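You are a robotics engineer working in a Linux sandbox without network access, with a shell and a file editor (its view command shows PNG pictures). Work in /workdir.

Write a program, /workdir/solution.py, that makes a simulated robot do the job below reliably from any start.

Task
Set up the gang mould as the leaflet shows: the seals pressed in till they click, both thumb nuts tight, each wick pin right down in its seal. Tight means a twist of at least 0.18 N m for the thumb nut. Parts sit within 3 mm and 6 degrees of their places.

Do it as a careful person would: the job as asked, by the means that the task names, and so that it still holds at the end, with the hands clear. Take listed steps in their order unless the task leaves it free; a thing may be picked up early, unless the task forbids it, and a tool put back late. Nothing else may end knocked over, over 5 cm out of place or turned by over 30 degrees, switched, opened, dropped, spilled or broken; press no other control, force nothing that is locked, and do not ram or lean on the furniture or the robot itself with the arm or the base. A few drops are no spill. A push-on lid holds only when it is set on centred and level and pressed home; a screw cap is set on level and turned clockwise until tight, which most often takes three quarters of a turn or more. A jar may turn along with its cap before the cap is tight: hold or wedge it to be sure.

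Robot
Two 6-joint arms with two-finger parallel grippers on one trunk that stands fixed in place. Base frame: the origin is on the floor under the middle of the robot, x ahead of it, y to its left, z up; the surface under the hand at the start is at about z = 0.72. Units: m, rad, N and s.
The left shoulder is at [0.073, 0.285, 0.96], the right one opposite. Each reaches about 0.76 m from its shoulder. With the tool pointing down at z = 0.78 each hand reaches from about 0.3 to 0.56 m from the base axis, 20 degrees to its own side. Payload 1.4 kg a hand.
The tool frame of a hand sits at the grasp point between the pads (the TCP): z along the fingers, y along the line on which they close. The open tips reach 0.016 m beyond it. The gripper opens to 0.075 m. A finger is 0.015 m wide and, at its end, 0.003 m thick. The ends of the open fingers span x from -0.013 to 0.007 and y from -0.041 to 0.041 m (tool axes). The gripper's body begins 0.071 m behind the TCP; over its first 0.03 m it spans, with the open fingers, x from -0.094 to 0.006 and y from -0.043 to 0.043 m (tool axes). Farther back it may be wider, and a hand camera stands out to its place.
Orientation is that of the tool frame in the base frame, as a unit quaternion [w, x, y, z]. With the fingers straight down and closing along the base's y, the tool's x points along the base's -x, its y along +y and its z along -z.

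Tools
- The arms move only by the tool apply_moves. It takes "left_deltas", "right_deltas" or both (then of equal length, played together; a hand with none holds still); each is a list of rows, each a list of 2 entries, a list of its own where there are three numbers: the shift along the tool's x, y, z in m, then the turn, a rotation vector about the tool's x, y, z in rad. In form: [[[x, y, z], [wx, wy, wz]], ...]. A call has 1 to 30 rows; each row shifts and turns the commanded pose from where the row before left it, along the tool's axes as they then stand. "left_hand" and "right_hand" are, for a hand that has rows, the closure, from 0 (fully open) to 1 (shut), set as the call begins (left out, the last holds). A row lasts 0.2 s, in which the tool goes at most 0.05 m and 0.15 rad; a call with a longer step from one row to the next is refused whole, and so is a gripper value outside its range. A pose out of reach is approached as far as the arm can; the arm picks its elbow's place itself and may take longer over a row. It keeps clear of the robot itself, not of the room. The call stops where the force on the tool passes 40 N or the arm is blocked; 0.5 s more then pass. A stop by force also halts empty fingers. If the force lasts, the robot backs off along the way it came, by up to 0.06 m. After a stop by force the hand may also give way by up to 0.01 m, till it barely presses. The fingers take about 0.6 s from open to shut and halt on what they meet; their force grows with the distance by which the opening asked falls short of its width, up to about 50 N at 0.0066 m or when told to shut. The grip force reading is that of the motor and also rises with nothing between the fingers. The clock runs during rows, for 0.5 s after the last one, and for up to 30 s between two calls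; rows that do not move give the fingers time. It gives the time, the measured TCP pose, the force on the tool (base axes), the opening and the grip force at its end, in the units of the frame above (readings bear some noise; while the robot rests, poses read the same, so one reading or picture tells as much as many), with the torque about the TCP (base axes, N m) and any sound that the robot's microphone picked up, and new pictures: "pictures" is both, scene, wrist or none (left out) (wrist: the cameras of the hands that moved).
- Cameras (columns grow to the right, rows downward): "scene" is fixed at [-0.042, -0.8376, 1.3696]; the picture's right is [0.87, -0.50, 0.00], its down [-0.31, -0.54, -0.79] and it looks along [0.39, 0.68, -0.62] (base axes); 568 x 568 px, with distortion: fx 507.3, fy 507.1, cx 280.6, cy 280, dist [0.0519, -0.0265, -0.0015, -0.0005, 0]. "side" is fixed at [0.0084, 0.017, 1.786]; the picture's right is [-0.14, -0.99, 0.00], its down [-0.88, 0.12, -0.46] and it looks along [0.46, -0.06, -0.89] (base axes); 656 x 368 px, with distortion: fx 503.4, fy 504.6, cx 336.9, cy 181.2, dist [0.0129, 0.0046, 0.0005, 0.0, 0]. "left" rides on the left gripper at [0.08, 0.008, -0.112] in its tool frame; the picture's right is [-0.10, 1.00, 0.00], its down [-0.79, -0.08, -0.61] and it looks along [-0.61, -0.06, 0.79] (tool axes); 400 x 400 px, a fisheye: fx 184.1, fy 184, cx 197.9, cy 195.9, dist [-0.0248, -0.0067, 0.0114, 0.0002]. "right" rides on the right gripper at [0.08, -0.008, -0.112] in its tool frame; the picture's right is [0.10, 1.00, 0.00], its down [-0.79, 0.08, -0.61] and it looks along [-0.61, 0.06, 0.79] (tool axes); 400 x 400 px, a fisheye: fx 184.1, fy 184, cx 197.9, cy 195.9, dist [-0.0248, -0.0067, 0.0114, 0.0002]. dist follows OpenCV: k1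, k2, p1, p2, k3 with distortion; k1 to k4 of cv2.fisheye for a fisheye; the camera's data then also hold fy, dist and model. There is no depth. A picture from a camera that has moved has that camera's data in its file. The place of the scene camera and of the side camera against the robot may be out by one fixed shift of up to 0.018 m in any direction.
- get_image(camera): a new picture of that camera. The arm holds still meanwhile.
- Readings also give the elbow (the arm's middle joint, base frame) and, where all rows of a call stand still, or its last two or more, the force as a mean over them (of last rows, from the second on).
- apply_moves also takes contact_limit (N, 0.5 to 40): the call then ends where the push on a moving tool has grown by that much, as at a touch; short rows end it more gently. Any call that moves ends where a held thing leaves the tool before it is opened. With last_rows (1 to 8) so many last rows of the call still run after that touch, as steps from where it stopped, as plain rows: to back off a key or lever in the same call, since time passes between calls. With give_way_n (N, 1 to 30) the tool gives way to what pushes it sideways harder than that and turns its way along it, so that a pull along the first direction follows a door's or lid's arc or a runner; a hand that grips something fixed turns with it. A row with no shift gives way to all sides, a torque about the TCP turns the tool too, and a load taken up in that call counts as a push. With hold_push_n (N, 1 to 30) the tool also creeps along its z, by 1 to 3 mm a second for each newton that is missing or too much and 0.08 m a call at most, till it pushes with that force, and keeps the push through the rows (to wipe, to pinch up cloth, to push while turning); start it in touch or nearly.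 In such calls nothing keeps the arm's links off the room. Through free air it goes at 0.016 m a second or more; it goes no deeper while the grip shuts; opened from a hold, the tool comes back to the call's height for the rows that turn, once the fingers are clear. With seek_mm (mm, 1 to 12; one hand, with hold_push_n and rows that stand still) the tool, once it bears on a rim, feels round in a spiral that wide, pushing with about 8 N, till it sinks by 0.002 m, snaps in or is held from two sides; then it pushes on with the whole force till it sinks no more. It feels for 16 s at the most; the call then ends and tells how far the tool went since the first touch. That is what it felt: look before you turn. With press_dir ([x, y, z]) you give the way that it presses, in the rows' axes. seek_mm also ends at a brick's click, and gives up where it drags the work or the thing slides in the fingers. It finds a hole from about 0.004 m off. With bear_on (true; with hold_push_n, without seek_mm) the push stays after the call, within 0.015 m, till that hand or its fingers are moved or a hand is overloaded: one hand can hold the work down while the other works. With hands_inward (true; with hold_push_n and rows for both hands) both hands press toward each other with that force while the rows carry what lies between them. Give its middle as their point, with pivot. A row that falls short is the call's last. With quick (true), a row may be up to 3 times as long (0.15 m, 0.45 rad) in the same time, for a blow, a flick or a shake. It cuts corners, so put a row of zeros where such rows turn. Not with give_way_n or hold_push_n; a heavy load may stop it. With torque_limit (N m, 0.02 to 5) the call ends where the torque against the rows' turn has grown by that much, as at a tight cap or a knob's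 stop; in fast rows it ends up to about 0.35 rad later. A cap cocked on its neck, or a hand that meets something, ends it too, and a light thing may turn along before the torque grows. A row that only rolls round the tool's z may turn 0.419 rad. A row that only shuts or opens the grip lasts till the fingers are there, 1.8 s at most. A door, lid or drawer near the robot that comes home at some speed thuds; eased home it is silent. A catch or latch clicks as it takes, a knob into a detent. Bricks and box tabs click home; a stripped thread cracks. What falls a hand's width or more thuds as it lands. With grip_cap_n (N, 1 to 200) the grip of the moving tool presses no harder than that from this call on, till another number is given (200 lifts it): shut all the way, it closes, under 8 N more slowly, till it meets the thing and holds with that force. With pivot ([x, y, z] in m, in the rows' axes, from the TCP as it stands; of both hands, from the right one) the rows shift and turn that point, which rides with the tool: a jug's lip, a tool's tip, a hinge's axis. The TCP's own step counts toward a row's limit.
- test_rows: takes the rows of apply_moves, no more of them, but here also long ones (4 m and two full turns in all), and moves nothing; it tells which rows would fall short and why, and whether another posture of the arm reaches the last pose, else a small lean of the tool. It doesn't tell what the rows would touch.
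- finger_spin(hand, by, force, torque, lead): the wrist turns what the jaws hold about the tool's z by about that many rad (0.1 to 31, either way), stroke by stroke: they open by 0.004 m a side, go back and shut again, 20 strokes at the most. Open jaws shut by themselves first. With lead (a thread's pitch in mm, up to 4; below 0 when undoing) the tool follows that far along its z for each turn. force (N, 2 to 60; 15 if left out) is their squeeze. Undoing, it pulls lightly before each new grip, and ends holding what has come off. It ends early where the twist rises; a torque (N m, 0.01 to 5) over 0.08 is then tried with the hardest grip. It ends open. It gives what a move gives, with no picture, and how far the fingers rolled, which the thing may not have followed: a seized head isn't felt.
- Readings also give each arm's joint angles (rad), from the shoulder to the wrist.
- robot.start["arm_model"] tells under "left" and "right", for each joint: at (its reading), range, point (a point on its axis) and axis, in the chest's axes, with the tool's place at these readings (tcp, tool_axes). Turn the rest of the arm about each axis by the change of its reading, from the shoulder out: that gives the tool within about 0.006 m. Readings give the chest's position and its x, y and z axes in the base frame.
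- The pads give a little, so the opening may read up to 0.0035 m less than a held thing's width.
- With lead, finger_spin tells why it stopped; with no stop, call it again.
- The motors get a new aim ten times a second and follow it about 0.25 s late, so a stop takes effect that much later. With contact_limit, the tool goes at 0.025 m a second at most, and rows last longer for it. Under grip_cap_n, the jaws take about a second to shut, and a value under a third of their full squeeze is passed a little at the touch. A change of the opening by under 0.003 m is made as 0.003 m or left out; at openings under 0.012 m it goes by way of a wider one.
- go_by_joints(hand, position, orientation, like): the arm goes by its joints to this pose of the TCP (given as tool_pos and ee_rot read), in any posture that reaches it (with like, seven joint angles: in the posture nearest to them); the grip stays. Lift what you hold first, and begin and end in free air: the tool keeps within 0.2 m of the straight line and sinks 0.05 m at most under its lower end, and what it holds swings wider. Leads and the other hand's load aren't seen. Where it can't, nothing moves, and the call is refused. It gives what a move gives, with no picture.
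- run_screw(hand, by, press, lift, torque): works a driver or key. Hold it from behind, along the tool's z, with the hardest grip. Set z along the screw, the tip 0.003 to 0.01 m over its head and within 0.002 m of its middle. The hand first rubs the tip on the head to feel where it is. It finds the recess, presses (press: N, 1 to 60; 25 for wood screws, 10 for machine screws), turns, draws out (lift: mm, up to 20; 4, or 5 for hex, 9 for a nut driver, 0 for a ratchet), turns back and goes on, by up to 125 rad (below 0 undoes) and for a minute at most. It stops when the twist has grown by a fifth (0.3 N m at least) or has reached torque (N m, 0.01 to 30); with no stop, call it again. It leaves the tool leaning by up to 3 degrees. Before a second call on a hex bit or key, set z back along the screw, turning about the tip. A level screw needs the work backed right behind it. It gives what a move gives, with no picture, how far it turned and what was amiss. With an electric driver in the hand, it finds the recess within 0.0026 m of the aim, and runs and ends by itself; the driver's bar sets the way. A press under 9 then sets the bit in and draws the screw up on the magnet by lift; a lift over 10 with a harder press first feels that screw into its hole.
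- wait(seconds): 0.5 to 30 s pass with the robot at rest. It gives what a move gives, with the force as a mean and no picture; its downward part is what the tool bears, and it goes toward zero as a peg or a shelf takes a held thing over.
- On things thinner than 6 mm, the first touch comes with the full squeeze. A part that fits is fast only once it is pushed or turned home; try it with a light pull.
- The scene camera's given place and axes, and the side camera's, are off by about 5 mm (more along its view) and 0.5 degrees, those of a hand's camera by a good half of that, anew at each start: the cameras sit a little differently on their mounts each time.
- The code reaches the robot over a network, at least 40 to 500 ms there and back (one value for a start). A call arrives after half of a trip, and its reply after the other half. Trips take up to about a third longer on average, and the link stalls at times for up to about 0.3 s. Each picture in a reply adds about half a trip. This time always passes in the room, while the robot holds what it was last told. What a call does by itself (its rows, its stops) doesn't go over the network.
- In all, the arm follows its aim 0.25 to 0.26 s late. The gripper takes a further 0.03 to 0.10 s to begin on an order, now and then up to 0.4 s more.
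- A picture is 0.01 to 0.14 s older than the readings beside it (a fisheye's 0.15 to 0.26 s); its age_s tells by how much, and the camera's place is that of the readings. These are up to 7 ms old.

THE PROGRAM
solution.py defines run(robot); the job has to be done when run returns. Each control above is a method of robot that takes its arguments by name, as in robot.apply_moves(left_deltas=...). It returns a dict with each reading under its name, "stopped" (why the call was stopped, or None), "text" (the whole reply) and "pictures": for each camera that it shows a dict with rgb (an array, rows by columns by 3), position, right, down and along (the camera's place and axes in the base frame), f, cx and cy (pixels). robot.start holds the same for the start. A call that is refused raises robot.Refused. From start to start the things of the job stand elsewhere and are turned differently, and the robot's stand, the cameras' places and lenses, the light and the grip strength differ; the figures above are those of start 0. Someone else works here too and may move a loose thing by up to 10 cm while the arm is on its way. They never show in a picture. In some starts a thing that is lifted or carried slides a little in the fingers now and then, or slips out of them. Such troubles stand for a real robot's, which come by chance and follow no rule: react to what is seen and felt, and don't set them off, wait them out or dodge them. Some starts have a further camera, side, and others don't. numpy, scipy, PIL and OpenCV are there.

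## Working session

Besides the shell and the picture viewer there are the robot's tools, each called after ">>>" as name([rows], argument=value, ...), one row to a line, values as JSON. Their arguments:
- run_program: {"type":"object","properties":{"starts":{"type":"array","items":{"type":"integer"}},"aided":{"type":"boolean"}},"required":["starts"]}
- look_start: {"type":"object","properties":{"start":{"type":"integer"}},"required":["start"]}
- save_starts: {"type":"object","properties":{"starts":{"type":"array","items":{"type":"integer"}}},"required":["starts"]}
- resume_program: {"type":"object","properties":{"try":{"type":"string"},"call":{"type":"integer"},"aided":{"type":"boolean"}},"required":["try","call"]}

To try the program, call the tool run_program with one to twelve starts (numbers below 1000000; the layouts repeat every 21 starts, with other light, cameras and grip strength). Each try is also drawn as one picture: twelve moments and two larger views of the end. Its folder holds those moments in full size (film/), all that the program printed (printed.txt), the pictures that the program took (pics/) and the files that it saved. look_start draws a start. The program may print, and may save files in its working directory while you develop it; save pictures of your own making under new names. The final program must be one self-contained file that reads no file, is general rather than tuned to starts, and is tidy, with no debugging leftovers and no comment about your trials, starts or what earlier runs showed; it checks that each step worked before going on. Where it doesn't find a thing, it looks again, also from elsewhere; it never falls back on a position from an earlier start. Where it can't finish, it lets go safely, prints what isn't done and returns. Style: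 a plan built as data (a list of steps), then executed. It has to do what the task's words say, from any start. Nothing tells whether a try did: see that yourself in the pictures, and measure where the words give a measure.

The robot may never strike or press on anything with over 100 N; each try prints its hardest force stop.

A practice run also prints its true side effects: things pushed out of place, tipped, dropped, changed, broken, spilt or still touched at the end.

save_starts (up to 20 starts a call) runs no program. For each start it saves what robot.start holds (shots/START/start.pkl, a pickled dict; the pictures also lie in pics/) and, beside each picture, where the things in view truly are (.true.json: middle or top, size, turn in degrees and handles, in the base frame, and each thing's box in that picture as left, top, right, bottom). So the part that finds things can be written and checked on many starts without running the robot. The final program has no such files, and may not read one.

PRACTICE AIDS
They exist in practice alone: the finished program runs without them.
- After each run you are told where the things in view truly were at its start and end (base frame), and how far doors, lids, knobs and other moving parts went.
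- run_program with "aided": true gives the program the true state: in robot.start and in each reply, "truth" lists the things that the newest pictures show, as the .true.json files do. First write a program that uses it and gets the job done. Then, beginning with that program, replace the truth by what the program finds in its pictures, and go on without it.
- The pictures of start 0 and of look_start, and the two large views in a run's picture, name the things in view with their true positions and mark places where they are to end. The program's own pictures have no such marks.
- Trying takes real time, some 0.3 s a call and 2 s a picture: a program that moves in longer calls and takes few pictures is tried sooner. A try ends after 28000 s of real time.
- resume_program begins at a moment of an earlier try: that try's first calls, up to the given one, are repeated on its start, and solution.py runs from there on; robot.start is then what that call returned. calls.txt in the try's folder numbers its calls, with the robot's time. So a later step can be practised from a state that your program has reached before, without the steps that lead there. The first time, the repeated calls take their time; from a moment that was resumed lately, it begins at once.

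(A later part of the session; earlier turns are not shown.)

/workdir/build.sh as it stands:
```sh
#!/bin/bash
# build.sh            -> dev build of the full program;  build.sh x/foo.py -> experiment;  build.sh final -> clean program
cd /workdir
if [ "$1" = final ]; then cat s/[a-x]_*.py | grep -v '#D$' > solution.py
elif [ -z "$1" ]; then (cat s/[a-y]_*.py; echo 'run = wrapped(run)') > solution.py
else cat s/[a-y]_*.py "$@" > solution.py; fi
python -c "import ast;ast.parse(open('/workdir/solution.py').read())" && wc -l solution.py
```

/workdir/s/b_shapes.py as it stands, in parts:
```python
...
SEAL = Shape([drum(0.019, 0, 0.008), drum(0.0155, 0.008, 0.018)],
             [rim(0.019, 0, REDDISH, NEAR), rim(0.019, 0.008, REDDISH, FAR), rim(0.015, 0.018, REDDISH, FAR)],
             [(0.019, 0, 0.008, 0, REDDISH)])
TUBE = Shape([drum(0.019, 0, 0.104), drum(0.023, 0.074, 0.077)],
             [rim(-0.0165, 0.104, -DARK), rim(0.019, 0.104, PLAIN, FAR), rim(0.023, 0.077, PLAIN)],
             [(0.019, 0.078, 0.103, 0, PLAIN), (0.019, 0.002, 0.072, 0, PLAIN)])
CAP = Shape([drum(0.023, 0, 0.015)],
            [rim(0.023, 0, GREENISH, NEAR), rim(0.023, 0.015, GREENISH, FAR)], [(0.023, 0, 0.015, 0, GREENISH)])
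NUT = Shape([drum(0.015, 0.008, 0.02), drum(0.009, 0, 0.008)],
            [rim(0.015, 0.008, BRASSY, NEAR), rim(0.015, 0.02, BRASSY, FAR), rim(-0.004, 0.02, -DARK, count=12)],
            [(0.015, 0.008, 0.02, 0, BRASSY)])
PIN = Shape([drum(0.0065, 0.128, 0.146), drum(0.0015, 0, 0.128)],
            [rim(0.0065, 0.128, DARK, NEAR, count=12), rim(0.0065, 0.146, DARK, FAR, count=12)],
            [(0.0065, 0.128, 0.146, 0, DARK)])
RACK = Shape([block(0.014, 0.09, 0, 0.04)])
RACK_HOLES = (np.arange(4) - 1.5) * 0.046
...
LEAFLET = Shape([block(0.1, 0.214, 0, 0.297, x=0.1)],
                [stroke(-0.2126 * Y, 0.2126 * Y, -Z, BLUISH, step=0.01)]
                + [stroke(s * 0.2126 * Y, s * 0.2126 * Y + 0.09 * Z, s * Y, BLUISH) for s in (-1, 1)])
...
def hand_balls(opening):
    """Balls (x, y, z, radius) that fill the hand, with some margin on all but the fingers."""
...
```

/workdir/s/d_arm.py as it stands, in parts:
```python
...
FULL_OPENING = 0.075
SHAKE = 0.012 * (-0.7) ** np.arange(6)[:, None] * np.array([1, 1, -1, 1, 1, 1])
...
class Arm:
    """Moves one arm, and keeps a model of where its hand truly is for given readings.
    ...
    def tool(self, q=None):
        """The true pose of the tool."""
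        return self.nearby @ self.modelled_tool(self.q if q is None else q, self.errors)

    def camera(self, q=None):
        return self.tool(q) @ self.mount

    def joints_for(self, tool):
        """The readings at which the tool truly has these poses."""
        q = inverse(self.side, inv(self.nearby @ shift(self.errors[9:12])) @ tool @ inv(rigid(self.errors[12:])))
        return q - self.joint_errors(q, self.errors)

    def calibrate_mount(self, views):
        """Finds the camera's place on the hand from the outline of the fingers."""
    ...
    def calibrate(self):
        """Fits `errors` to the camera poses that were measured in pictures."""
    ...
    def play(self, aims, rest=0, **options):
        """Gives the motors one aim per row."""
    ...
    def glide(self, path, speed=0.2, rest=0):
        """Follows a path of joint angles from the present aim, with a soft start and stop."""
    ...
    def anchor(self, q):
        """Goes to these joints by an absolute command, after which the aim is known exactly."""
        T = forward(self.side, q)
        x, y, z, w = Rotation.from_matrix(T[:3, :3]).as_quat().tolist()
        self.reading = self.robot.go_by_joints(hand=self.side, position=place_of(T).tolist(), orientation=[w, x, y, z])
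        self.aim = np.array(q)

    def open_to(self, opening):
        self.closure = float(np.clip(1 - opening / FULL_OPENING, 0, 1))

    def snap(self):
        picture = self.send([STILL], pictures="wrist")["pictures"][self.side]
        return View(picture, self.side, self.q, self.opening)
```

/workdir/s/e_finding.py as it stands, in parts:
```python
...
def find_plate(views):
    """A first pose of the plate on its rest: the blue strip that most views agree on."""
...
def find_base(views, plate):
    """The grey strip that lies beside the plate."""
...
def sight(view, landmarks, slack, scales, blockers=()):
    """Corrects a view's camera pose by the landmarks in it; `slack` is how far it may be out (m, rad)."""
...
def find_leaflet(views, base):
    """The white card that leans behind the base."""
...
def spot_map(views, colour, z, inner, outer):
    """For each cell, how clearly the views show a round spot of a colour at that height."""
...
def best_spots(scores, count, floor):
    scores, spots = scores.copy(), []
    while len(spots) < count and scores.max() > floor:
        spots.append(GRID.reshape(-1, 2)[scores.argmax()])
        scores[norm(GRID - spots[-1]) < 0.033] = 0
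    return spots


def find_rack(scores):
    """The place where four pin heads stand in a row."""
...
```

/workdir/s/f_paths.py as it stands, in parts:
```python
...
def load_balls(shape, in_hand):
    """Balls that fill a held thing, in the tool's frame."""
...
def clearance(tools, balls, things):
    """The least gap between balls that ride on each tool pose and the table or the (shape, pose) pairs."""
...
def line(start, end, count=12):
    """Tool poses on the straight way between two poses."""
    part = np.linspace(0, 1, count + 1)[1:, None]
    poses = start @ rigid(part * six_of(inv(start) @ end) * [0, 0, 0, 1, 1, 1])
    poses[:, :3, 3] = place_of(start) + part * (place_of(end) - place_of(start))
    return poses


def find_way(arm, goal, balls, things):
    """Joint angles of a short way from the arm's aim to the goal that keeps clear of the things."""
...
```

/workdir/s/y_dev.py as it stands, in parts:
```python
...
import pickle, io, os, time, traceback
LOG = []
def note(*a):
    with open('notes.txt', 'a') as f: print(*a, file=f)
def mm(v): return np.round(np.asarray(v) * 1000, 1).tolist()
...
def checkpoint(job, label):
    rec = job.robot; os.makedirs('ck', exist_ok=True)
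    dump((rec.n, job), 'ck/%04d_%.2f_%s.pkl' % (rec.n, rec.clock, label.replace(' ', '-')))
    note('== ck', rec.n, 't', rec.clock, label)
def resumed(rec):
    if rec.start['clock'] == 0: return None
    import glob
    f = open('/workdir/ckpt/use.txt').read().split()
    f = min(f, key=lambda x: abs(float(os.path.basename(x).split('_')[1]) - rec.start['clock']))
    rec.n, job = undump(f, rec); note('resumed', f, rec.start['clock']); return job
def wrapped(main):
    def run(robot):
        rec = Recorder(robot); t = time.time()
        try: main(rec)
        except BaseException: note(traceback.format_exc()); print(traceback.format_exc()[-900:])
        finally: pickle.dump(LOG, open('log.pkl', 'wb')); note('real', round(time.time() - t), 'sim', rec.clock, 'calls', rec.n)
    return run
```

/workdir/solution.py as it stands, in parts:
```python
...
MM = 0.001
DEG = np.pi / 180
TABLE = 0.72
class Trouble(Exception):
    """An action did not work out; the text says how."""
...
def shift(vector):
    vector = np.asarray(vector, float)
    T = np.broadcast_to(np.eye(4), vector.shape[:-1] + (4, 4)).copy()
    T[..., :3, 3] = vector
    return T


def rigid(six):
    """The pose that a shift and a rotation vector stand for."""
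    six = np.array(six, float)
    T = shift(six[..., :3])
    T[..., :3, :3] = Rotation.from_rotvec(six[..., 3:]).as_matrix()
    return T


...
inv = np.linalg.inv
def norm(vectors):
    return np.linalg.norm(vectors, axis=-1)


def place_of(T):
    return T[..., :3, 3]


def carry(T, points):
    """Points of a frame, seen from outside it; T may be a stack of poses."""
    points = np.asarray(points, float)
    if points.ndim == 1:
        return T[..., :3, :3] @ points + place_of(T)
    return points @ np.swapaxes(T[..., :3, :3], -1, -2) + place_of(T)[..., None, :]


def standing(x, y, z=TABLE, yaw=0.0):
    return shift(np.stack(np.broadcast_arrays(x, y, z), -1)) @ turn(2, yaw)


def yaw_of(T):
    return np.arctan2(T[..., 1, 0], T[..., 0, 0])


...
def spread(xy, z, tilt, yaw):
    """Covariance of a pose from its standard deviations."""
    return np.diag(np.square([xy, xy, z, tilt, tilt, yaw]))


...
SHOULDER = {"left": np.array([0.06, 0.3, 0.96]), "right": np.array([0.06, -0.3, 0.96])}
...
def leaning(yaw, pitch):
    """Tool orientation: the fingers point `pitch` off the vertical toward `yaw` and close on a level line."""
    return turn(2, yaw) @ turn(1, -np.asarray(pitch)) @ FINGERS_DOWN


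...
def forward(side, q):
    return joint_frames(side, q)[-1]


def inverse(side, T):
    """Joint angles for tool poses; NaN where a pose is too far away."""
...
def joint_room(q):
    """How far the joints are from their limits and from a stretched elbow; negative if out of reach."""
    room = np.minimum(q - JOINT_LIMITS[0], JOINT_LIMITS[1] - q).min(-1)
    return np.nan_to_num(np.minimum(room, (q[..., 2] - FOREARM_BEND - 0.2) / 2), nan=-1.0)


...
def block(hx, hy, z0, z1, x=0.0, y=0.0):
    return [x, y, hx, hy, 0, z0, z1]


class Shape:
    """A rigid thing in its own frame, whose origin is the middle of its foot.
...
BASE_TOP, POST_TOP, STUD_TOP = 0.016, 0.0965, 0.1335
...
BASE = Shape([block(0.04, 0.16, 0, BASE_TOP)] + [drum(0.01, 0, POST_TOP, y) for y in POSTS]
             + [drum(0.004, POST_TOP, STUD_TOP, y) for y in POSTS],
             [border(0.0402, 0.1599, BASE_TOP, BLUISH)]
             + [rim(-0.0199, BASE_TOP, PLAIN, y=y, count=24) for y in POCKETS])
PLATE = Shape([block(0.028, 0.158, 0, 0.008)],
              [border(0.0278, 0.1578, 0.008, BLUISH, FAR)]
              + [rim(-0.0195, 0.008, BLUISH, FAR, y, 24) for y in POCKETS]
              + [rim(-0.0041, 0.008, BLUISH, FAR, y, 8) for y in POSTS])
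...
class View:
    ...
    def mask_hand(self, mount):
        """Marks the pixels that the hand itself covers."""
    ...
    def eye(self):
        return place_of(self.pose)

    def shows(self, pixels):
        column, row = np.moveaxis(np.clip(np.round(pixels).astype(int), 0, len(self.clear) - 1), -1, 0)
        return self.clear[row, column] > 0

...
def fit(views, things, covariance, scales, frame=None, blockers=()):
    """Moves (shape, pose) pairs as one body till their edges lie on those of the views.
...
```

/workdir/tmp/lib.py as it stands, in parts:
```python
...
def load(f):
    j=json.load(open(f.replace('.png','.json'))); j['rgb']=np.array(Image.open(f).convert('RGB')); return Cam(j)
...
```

```bash
cd /workdir; python - <<'E'
s=open('s/d_arm.py').read()
s=s.replace('''    def open_to(self''','''    def slide(self, tool, speed=0.08):
        """Takes the tool on a straight line to a true pose."""
        path = self.joints_for(line(self.tool(), tool))
        if (joint_room(path) < -0.07).any():
            raise Trouble(f"the {self.side} hand cannot reach")
        self.glide(path + np.linspace(1, 0, len(path) + 1)[1:, None] * (self.aim - self.q), speed)

    def settle(self, tool, point, tolerance=0.6 * MM, tries=4):
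        """Shakes the friction out of the joints till a point of the tool rests where that pose puts it."""
        goal = self.joints_for(tool)
        for attempt in range(tries):
            miss = carry(self.tool(), point) - carry(tool, point)
            note('   settle', attempt, mm(miss), mm(self.q - goal), mm(self.aim - goal))  #D
            if norm(miss * [1, 1, 0.5]) < tolerance:
                break
            aim = self.aim + 0.7 * (goal - self.q) if attempt else self.aim
            self.play(np.vstack([aim + SHAKE, aim]))

    def open_to(self''',1)
open('s/d_arm.py','w').write(s)
E
cat > s/g_bench.py <<'E'
# ---------------------------------------------------------------- the bench and what stands on it


@dataclass(eq=False)
class Kind:
    """A kind of part: how it is found, gripped and seated."""
    name: str
    shape: Shape
    spot: tuple  # colour, height, and the radii of the spot and of its surround
    grip_at: float  # height of the finger tips above its foot
    width: float  # across the fingers
    squeeze: float
    seat: float  # height of its foot in the mould
    entry: float  # length of the straight way down into its seat
    exit: float = 0.012  # length of the straight way up from where it waits


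@dataclass(eq=False)
class Part:
    kind: Kind
    pose: np.ndarray
    seated: bool = False

    @property
    def body(self):
        return self.kind.shape, self.pose


SEALS = Kind("seal", SEAL, (redness, 0.013, (0, 0.014), (0.024, 0.034)), 0.013, 0.031, 20, 0.012, 0.012)
TUBES = Kind("tube", TUBE, (darkness, 0.104, (0, 0.013), (0.018, 0.026)), 0.085, 0.038, 30, 0.02, 0.018)
PLATES = Kind("plate", PLATE, (), 0.001, 0.056, 200, 0.0965, 0.045)
NUTS = Kind("nut", NUT, (brassiness, 0.015, (0.004, 0.013), (0.021, 0.03)), 0.012, 0.03, 20, 0.1045, 0.035)
CAPS = Kind("cap", CAP, (greenness, 0.013, (0.01, 0.022), (0.03, 0.04)), 0.008, 0.046, 15, 0.113, 0.018)
PINS = Kind("pin", PIN, (darkness, 0.141, (0, 0.006), (0.012, 0.02)), 0.131, 0.013, 30, 0.018, 0.125, 0.045)

TIP = np.array([0.003, 0, 0.012])  # the middle of the finger tips' round ends, in the tool frame
PARK = (0.27, 0.36, 0.98, 0, 0)  # x, y, z, yaw and pitch (degrees) of the left hand; the right is its mirror image
LOOKOUTS = [(0.36, 0.32, 0.95, 0, -5), (0.48, 0.36, 0.96, 10, 20), (0.46, 0.26, 0.95, -45, 15),
            (0.42, 0.10, 0.94, -80, 10), (0.38, -0.04, 0.94, -45, 18), (0.33, 0.04, 0.94, -25, -3),
            (0.47, 0.07, 0.94, -10, 22), (0.40, 0.14, 0.95, 25, 10)]


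def posture(arm, x, y, z, yaw, pitch):
    s = np.sign(SHOULDER[arm.side][1])
    return inverse(arm.side, shift([x, s * y, z]) @ leaning(s * yaw * DEG, pitch * DEG))


class Bench:
    """Both arms, and where everything is as far as the pictures tell."""

    def __init__(self, robot):
        self.robot = robot
        self.arms = [Arm(robot, side) for side in SHOULDER]
        self.base = self.leaflet = self.rack = self.rest = None
        self.parts = []

    def survey(self):
        """Calibrates both arms and finds everything on the table."""
        views = {}
        for arm in self.arms:
            arm.anchor(posture(arm, *PARK))
        for arm in self.arms:
            views[arm] = []
            for lookout in LOOKOUTS:
                arm.glide([posture(arm, *lookout)])
                views[arm].append(arm.snap())
            arm.glide([posture(arm, *PARK)])
            arm.calibrate_mount(views[arm])
        everything = sum(views.values(), [])
        self.rest = find_plate(everything)
        for rough, arm in product((True, False), self.arms):
            calibrate(arm, views[arm], [(PLATE, self.rest)], rough)
        self.base = find_base(everything, self.rest)
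        for arm in self.arms:
            calibrate(arm, views[arm], [(PLATE, self.rest), (BASE, self.base)], False)
        self.leaflet = find_leaflet(everything, self.base)
        self.rack = find_rack(self.spots(everything, PINS))
        self.parts = [Part(PLATES, self.rest)]
        self.parts += [Part(PINS, self.rack @ shift([0, y, 0.004])) for y in RACK_HOLES]
        for kind, count in ((SEALS, 4), (TUBES, 4), (NUTS, 2), (CAPS, 4)):
            self.parts += [Part(kind, standing(*xy)) for xy in best_spots(self.spots(everything, kind), count, 0.25)]
        for part in self.parts[1:]:
            match = fit(everything, [part.body], spread(0.003, 1e-5, 1e-5, 1e-5), (3, 2, 1.5, 1))
            note(part.kind.name, mm(place_of(part.pose)), mm(place_of(match.pose)), match.count, round(match.support, 2))  #D
            part.pose = match.pose

    def spots(self, views, kind):
        colour, height, inner, outer = kind.spot
        scores = spot_map(views, colour, TABLE + height, inner, outer).astype(np.float32)
        local = carry(inv(self.base), np.concatenate([GRID, 0 * GRID[..., :1]], -1))
        return scores * ((abs(local[..., 0] - 0.035) < 0.29) & (abs(local[..., 1] - 0.02) < 0.6))

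    def obstacles(self, arm, *but):
        other = next(a for a in self.arms if a is not arm)
        return ([(BASE, self.base), (LEAFLET, self.leaflet), (RACK, self.rack), (HAND, other.tool())]
                + [part.body for part in self.parts if part not in but])

    def landmarks(self):
        plate = self.parts[0]
        return [(BASE, self.base)] + [plate.body] * (plate.pose is self.rest)

    def look(self, arm, held=None):
        """A picture whose camera pose is pinned to the mould, if enough of the mould shows."""
        view = arm.snap()
        view.mask_hand(arm.mount)
        arm.nearby = np.eye(4)
        view.pose = arm.camera()
        if held:
            held[0].pose = arm.tool() @ held[1]
        before = view.pose  #D
        match = sight(view, self.landmarks(), (0.002, 0.006), (3, 2, 1.5, 1, 1), [part.body for part in self.parts])
        note('   look', len(LOG) - 1, match and (match.count, round(match.support, 2), mm(carry(view.pose @ inv(before), place_of(arm.tool())) - place_of(arm.tool()))))  #D
        if match:
            arm.sightings.append((view.q, view.pose, match.covariance))
            arm.calibrate()
            arm.nearby = view.pose @ inv(arm.camera())
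        DEV_VIEWS.append((len(LOG) - 1, view.__dict__, arm.mount, [(p.kind.name, p.pose) for p in self.parts], self.base))  #D
        return view

    def travel(self, arm, tool, held=None):
        """Takes the hand, and what it holds, by a free way to a pose."""
        arm.nearby = np.eye(4)
        balls = hand_balls(max(arm.opening, FULL_OPENING * (1 - arm.closure)))
        if held:
            balls = np.vstack([balls, load_balls(held[0].kind.shape, held[1])])
        arm.glide(find_way(arm, arm.joints_for(tool), balls, self.obstacles(arm, *(held or ())[:1])))

    def rate(self, arm, part, holds, poses, rise, opening):
        """The cost of having a part at each of the poses, for each way of holding it; infinite if impossible."""
        tools = poses[None] @ inv(holds)[:, None]
        stops = np.stack([tools, shift(rise / 2 * Z) @ tools, shift(rise * Z) @ tools, tools @ shift(-BACK_OFF * Z)], 2)
        q = arm.joints_for(stops)
        room = joint_room(q).min(-1)
        costs = np.full(room.shape, np.inf)
        able = room > 0.02
        if able.any():
            balls, things = hand_balls(opening), self.obstacles(arm, part)
            fingers, bulk = (clearance(stops[able], b, things).min(-1) for b in np.split(balls, [-17]))
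            pitch = np.arccos(-tools[able][:, 2, 2])
            costs[able] = np.where((fingers > 0) & (bulk > 0), 0, np.inf) + (
                np.exp(-fingers / 0.003) + 2 * np.exp(-bulk / 0.006) + 2 * np.exp(-room[able] / 0.08)
                + 1.5 * pitch ** 2 + 0.08 * q[able][:, 0, 5] ** 2)
        return costs


BACK_OFF = 0.04
HAND = Shape([block(0.1, 0.05, -0.25, 0.02)])
PITCHES = np.arange(-10, 66, 5) * DEG
YAWS = np.arange(-140, 141, 10) * DEG


def hold_of(kind, pitch, yaw=0.0, along=0.0):
    """The pose in the tool's frame of a part that is gripped with the hand leaning so."""
    return inv(shift([0, along, kind.grip_at]) @ leaning(yaw, pitch) @ shift(-TIP))


E
sed -i 's/^LOG = \[\]/LOG = []; DEV_VIEWS = []/; s/finally: pickle.dump(LOG, open(.log.pkl., .wb.));/finally: pickle.dump(LOG, open("log.pkl", "wb")); pickle.dump(DEV_VIEWS, open("dev.pkl", "wb"));/' s/y_dev.py
cat > x/e1.py <<'E'
def main(robot):
    b = resumed(robot)
    if b is None:
        b = Bench(robot); b.survey(); checkpoint(b, 'surveyed')
    L, R = b.arms
    for kind, arm in ((SEALS, L), (TUBES, L), (NUTS, R), (CAPS, R), (PINS, R)):
        if kind is NUTS: b.travel(L, forward('left', posture(L, *PARK)))
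        for pitch in (10, 25, 40):
            H = hold_of(kind, np.array([pitch * DEG])); best = []
            for p in b.parts:
                if p.kind is kind:
                    poses = standing(*place_of(p.pose), YAWS); c = b.rate(arm, p, H, poses, .01, .07)[0]; best.append((c.min(), poses[c.argmin()], p))
            c, pose, p = min(best, key=lambda t: t[0]); note(kind.name, pitch, c, mm(place_of(pose)), np.degrees(yaw_of(pose)))
            if not np.isfinite(c): continue
            T = pose @ inv(H[0]); arm.open_to(.07)
            b.travel(arm, T @ shift(-BACK_OFF * Z)); b.look(arm)
            arm.slide(T); arm.settle(T, TIP, .3 * MM, 5); b.look(arm)
            arm.slide(T @ shift(-BACK_OFF * Z))
    # base close-ups
    for pitch, yaw in ((20, 20), (35, 30), (30, 70)):
        T = b.base @ shift([0, -.05, .035]) @ leaning(yaw * DEG, pitch * DEG); b.travel(R, T); b.look(R)
    T = b.base @ shift([0, -.14, .15]) @ leaning(10 * DEG, 30 * DEG); b.travel(R, T); b.look(R)
    T = b.base @ shift([-.01, -.14, .11]) @ leaning(10 * DEG, 45 * DEG); R.slide(T); b.look(R); R.slide(T @ shift(-.04 * Z))
    # finger tips on the base top
    for pitch in (10, 25, 40):
        R.open_to(.054); T = b.base @ shift([0, -.027, BASE_TOP + .008]) @ leaning(0, pitch * DEG) @ shift(-TIP)
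        if joint_room(R.joints_for(T)) < .02: continue
        b.travel(R, shift(.02 * Z) @ T); R.slide(T); b.look(R)
        for k in range(1, 8):
            R.glide([R.joints_for(shift(-k * .002 * Z) @ T)]); note('touch', pitch, k, mm(carry(inv(b.base) @ R.tool(), TIP)), R.reading['right_wrist_force'])
        b.look(R); note('touch', mm(carry(inv(b.base) @ R.tool(), TIP))); R.slide(shift(.03 * Z) @ T)
run = wrapped(main)
E
./build.sh x/e1.py
cat > tmp/replay.py <<'E'
# runs solution.py against a recorded log for its first calls, then against an ideal arm (no pictures of worth): catches crashes early
import sys,pickle,os,numpy as np
src=open('/workdir/solution.py').read(); log=pickle.load(open(sys.argv[1]+'/log.pkl','rb')); os.makedirs('/workdir/tmp/rp',exist_ok=True); os.chdir('/workdir/tmp/rp'); open('notes.txt','w')
exec(src)
class Fake:
    class Refused(Exception): pass
    start=log[0][2]; n=0
    def __getattr__(s,name):
        def f(**kw):
            s.n+=1
            if s.n<len(log) and s.n<int(sys.argv[2]) and log[s.n][0]==name:
                r=log[s.n][2]; s.last=r; s.pics={**s.__dict__.get('pics',{}),**r.get('pictures',{})}; return r
            if len(sys.argv)>3: raise KeyboardInterrupt
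            r=dict(s.last); r['stopped']=None
            for h in SHOULDER:
                if h+'_deltas' in kw:
                    T=forward(h,sys._getframe(2).f_locals['self'].aim)
                    if s.__dict__.get('more'): T=s.T
                    for row in kw[h+'_deltas']:
                        assert norm(row[0])<=.05 and norm(row[1])<=.15,row
                        T=T@rigid(np.r_[row[0],row[1]])
                    s.T=T; s.more=len(kw[h+'_deltas'])==30
                    x,y,z,w=Rotation.from_matrix(T[:3,:3]).as_quat(); r[h+'_ee_rot']=[w,x,y,z]; r[h+'_tool_pos']=place_of(T); r['pictures']=s.pics; r['clock']+=.2*len(kw[h+'_deltas'])+.5
            s.last=r; return r
        return f
run(Fake())
E
time python tmp/replay.py runs/006_start48 37; grep -v settle tmp/rp/notes.txt | grep -v touch | grep -v look
```

```text
1068 solution.py
pin [569.6, -356.9, 724.0] [569.4, -355.9, 724.0] 147 0.68
pin [567.2, -311.0, 724.0] [566.0, -308.8, 724.0] 179 0.69
pin [564.8, -265.0, 724.0] [562.8, -264.4, 724.0] 179 0.66
pin [562.4, -219.1, 724.0] [561.6, -218.6, 724.0] 217 0.64
seal [356.0, 228.0, 720.0] [356.5, 229.7, 720.0] 553 0.82
seal [362.0, 354.0, 720.0] [363.0, 358.3, 720.0] 491 0.71
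seal [282.0, 232.0, 720.0] [283.1, 232.0, 720.0] 391 0.79
seal [422.0, 256.0, 720.0] [424.2, 257.8, 720.0] 516 0.78
tube [512.0, 236.0, 720.0] [512.2, 236.2, 720.0] 1354 0.59
tube [510.0, 316.0, 720.0] [508.4, 315.4, 720.0] 1081 0.62
tube [254.0, 88.0, 720.0] [252.1, 87.8, 720.0] 1048 0.73
tube [282.0, 376.0, 720.0] [281.5, 373.1, 720.0] 603 0.71
nut [482.0, -206.0, 720.0] [484.2, -207.3, 720.0] 612 0.87
nut [394.0, -244.0, 720.0] [394.5, -247.0, 720.0] 625 0.75
cap [338.0, -368.0, 720.0] [338.3, -369.3, 720.0] 278 0.64
cap [324.0, -246.0, 720.0] [323.2, -246.4, 720.0] 372 0.61
cap [270.0, -54.0, 720.0] [269.7, -54.6, 720.0] 443 0.73
cap [732.0, -268.0, 720.0] [736.3, -269.0, 720.0] 464 0.46
== ck 36 t 53.0 surveyed
seal 10 0.05621858177714874 [283.1, 232.0, 720.0] -10.0
seal 25 0.29769530602245375 [356.5, 229.7, 720.0] -10.0
seal 40 0.7677145581253727 [424.2, 257.8, 720.0] -10.0
tube 10 0.0464517002109214 [281.5, 373.1, 720.0] 20.0
tube 25 0.2888552228854821 [252.1, 87.8, 720.0] -40.0
tube 40 0.733300935773059 [508.4, 315.4, 720.0] 0.0
nut 10 0.05806467380934756 [394.5, -247.0, 720.0] 10.0
nut 25 0.300277722227339 [394.5, -247.0, 720.0] 10.0
nut 40 0.7789902694134289 [394.5, -247.0, 720.0] -10.0
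cap 10 0.09084641351493554 [338.3, -369.3, 720.0] -10.0
cap 25 0.34584328979344414 [269.7, -54.6, 720.0] 40.0
cap 40 0.8264861041580086 [269.7, -54.6, 720.0] 29.999999999999996
pin 10 0.9275537700949416 [566.0, -308.8, 724.0] -40.0
pin 25 0.33687216511757273 [569.4, -355.9, 724.0] -40.0
pin 40 0.7895449921950929 [569.4, -355.9, 724.0] -50.0
real 12 sim 202.89999999999958 calls 159
real	0m11.915s
user	0m11.846s
sys	0m0.703s
```

```bash
cd /workdir && ls -la s x tmp runs | head -100 && wc -l s/*.py && cat build.sh
```

```text
runs:
total 60
drwxr-xr-x 15 agent agent 4096 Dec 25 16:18 .
drwxr-xr-x 11 agent agent 4096 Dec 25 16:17 ..
drwxr-xr-x  4 agent agent 4096 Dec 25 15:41 003_start1
drwxr-xr-x  4 agent agent 4096 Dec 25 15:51 004_start26
drwxr-xr-x  4 agent agent 4096 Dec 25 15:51 004_start7
drwxr-xr-x  4 agent agent 4096 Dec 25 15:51 004_start9
drwxr-xr-x  4 agent agent 4096 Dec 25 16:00 005_start9
drwxr-xr-x  4 agent agent 4096 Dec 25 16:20 006_start13
drwxr-xr-x  4 agent agent 4096 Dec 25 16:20 006_start46
drwxr-xr-x  4 agent agent 4096 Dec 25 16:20 006_start48
drwxr-xr-x  4 agent agent 4096 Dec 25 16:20 006_start5
drwxr-xr-x  4 agent agent 4096 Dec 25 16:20 006_start52
drwxr-xr-x  4 agent agent 4096 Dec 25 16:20 006_start53
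drwxr-xr-x  4 agent agent 4096 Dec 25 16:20 006_start56
drwxr-xr-x  4 agent agent 4096 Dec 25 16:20 006_start59

s:
total 68
drwxr-xr-x  2 agent agent 4096 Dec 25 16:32 .
drwxr-xr-x 11 agent agent 4096 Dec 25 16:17 ..
-rw-r--r--  1 agent agent 5441 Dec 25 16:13 a_geometry.py
-rw-r--r--  1 agent agent 8858 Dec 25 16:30 b_shapes.py
-rw-r--r--  1 agent agent 6962 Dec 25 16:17 c_vision.py
-rw-r--r--  1 agent agent 7048 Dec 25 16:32 d_arm.py
-rw-r--r--  1 agent agent 6646 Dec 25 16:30 e_finding.py
-rw-r--r--  1 agent agent 3901 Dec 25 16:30 f_paths.py
-rw-r--r--  1 agent agent 7471 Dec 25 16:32 g_bench.py
-rw-r--r--  1 agent agent 2492 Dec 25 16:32 y_dev.py

tmp:
total 13360
drwxr-xr-x  3 agent agent    4096 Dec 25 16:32 .
drwxr-xr-x 11 agent agent    4096 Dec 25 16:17 ..
-rw-r--r--  1 agent agent  635635 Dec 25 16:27 a.png
-rw-r--r--  1 agent agent 1727353 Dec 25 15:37 b.png
-rw-r--r--  1 agent agent     635 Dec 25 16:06 c1.py
-rw-r--r--  1 agent agent     138 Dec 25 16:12 c2.py
-rw-r--r--  1 agent agent    2411 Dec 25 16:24 core.py
-rw-r--r--  1 agent agent    4371 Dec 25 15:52 edge.py
-rw-r--r--  1 agent agent    1388 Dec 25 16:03 f1.py
-rw-r--r--  1 agent agent    2715 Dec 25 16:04 f2.py
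-rw-r--r--  1 agent agent    2489 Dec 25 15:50 g1.py
-rw-r--r--  1 agent agent    1582 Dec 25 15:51 g2.py
-rw-r--r--  1 agent agent    1679 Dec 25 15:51 g3.py
-rw-r--r--  1 agent agent    2113 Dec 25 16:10 g4.py
-rw-r--r--  1 agent agent     800 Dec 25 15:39 k1.py
-rw-r--r--  1 agent agent    1369 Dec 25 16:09 k2.py
-rw-r--r--  1 agent agent     931 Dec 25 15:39 kin0.py
-rw-r--r--  1 agent agent    1509 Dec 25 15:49 lib.py
-rw-r--r--  1 agent agent    1476 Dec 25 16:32 replay.py
drwxr-xr-x  3 agent agent    4096 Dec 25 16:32 rp
-rw-r--r--  1 agent agent 5658316 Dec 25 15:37 s0.png
-rw-r--r--  1 agent agent 5187958 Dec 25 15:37 s1.png
-rw-r--r--  1 agent agent     947 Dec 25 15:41 sheet.py
-rw-r--r--  1 agent agent  123051 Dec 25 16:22 sight.pkl
-rw-r--r--  1 agent agent  200605 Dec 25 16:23 sight2.pkl
-rw-r--r--  1 agent agent     728 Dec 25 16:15 t1.py
-rw-r--r--  1 agent agent    1544 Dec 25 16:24 t2.py
-rw-r--r--  1 agent agent     507 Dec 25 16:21 t3.py
-rw-r--r--  1 agent agent     777 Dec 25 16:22 t4.py
-rw-r--r--  1 agent agent     816 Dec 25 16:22 t5.py
-rw-r--r--  1 agent agent     765 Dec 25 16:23 t6.py
-rw-r--r--  1 agent agent    2168 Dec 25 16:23 t7.py
-rw-r--r--  1 agent agent     159 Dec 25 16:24 t8.py
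-rw-r--r--  1 agent agent    1085 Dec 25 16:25 t9.py
-rw-r--r--  1 agent agent    1021 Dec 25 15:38 truth.py
-rw-r--r--  1 agent agent    1376 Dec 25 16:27 u1.py
-rw-r--r--  1 agent agent    1871 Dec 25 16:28 u2.py
-rw-r--r--  1 agent agent     431 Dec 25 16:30 u3.py

x:
total 16
drwxr-xr-x  2 agent agent 4096 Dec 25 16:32 .
drwxr-xr-x 11 agent agent 4096 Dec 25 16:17 ..
-rw-r--r--  1 agent agent 2024 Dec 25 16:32 e1.py
-rw-r--r--  1 agent agent  755 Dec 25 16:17 survey.py
  155 s/a_geometry.py
  167 s/b_shapes.py
  135 s/c_vision.py
  146 s/d_arm.py
  150 s/e_finding.py
   79 s/f_paths.py
  156 s/g_bench.py
   48 s/y_dev.py
 1036 total
#!/bin/bash
# build.sh            -> dev build of the full program;  build.sh x/foo.py -> experiment;  build.sh final -> clean program
cd /workdir
if [ "$1" = final ]; then cat s/[a-x]_*.py | grep -v '#D$' > solution.py
elif [ -z "$1" ]; then (cat s/[a-y]_*.py; echo 'run = wrapped(run)') > solution.py
else cat s/[a-y]_*.py "$@" > solution.py; fi
python -c "import ast;ast.parse(open('/workdir/solution.py').read())" && wc -l solution.py
```

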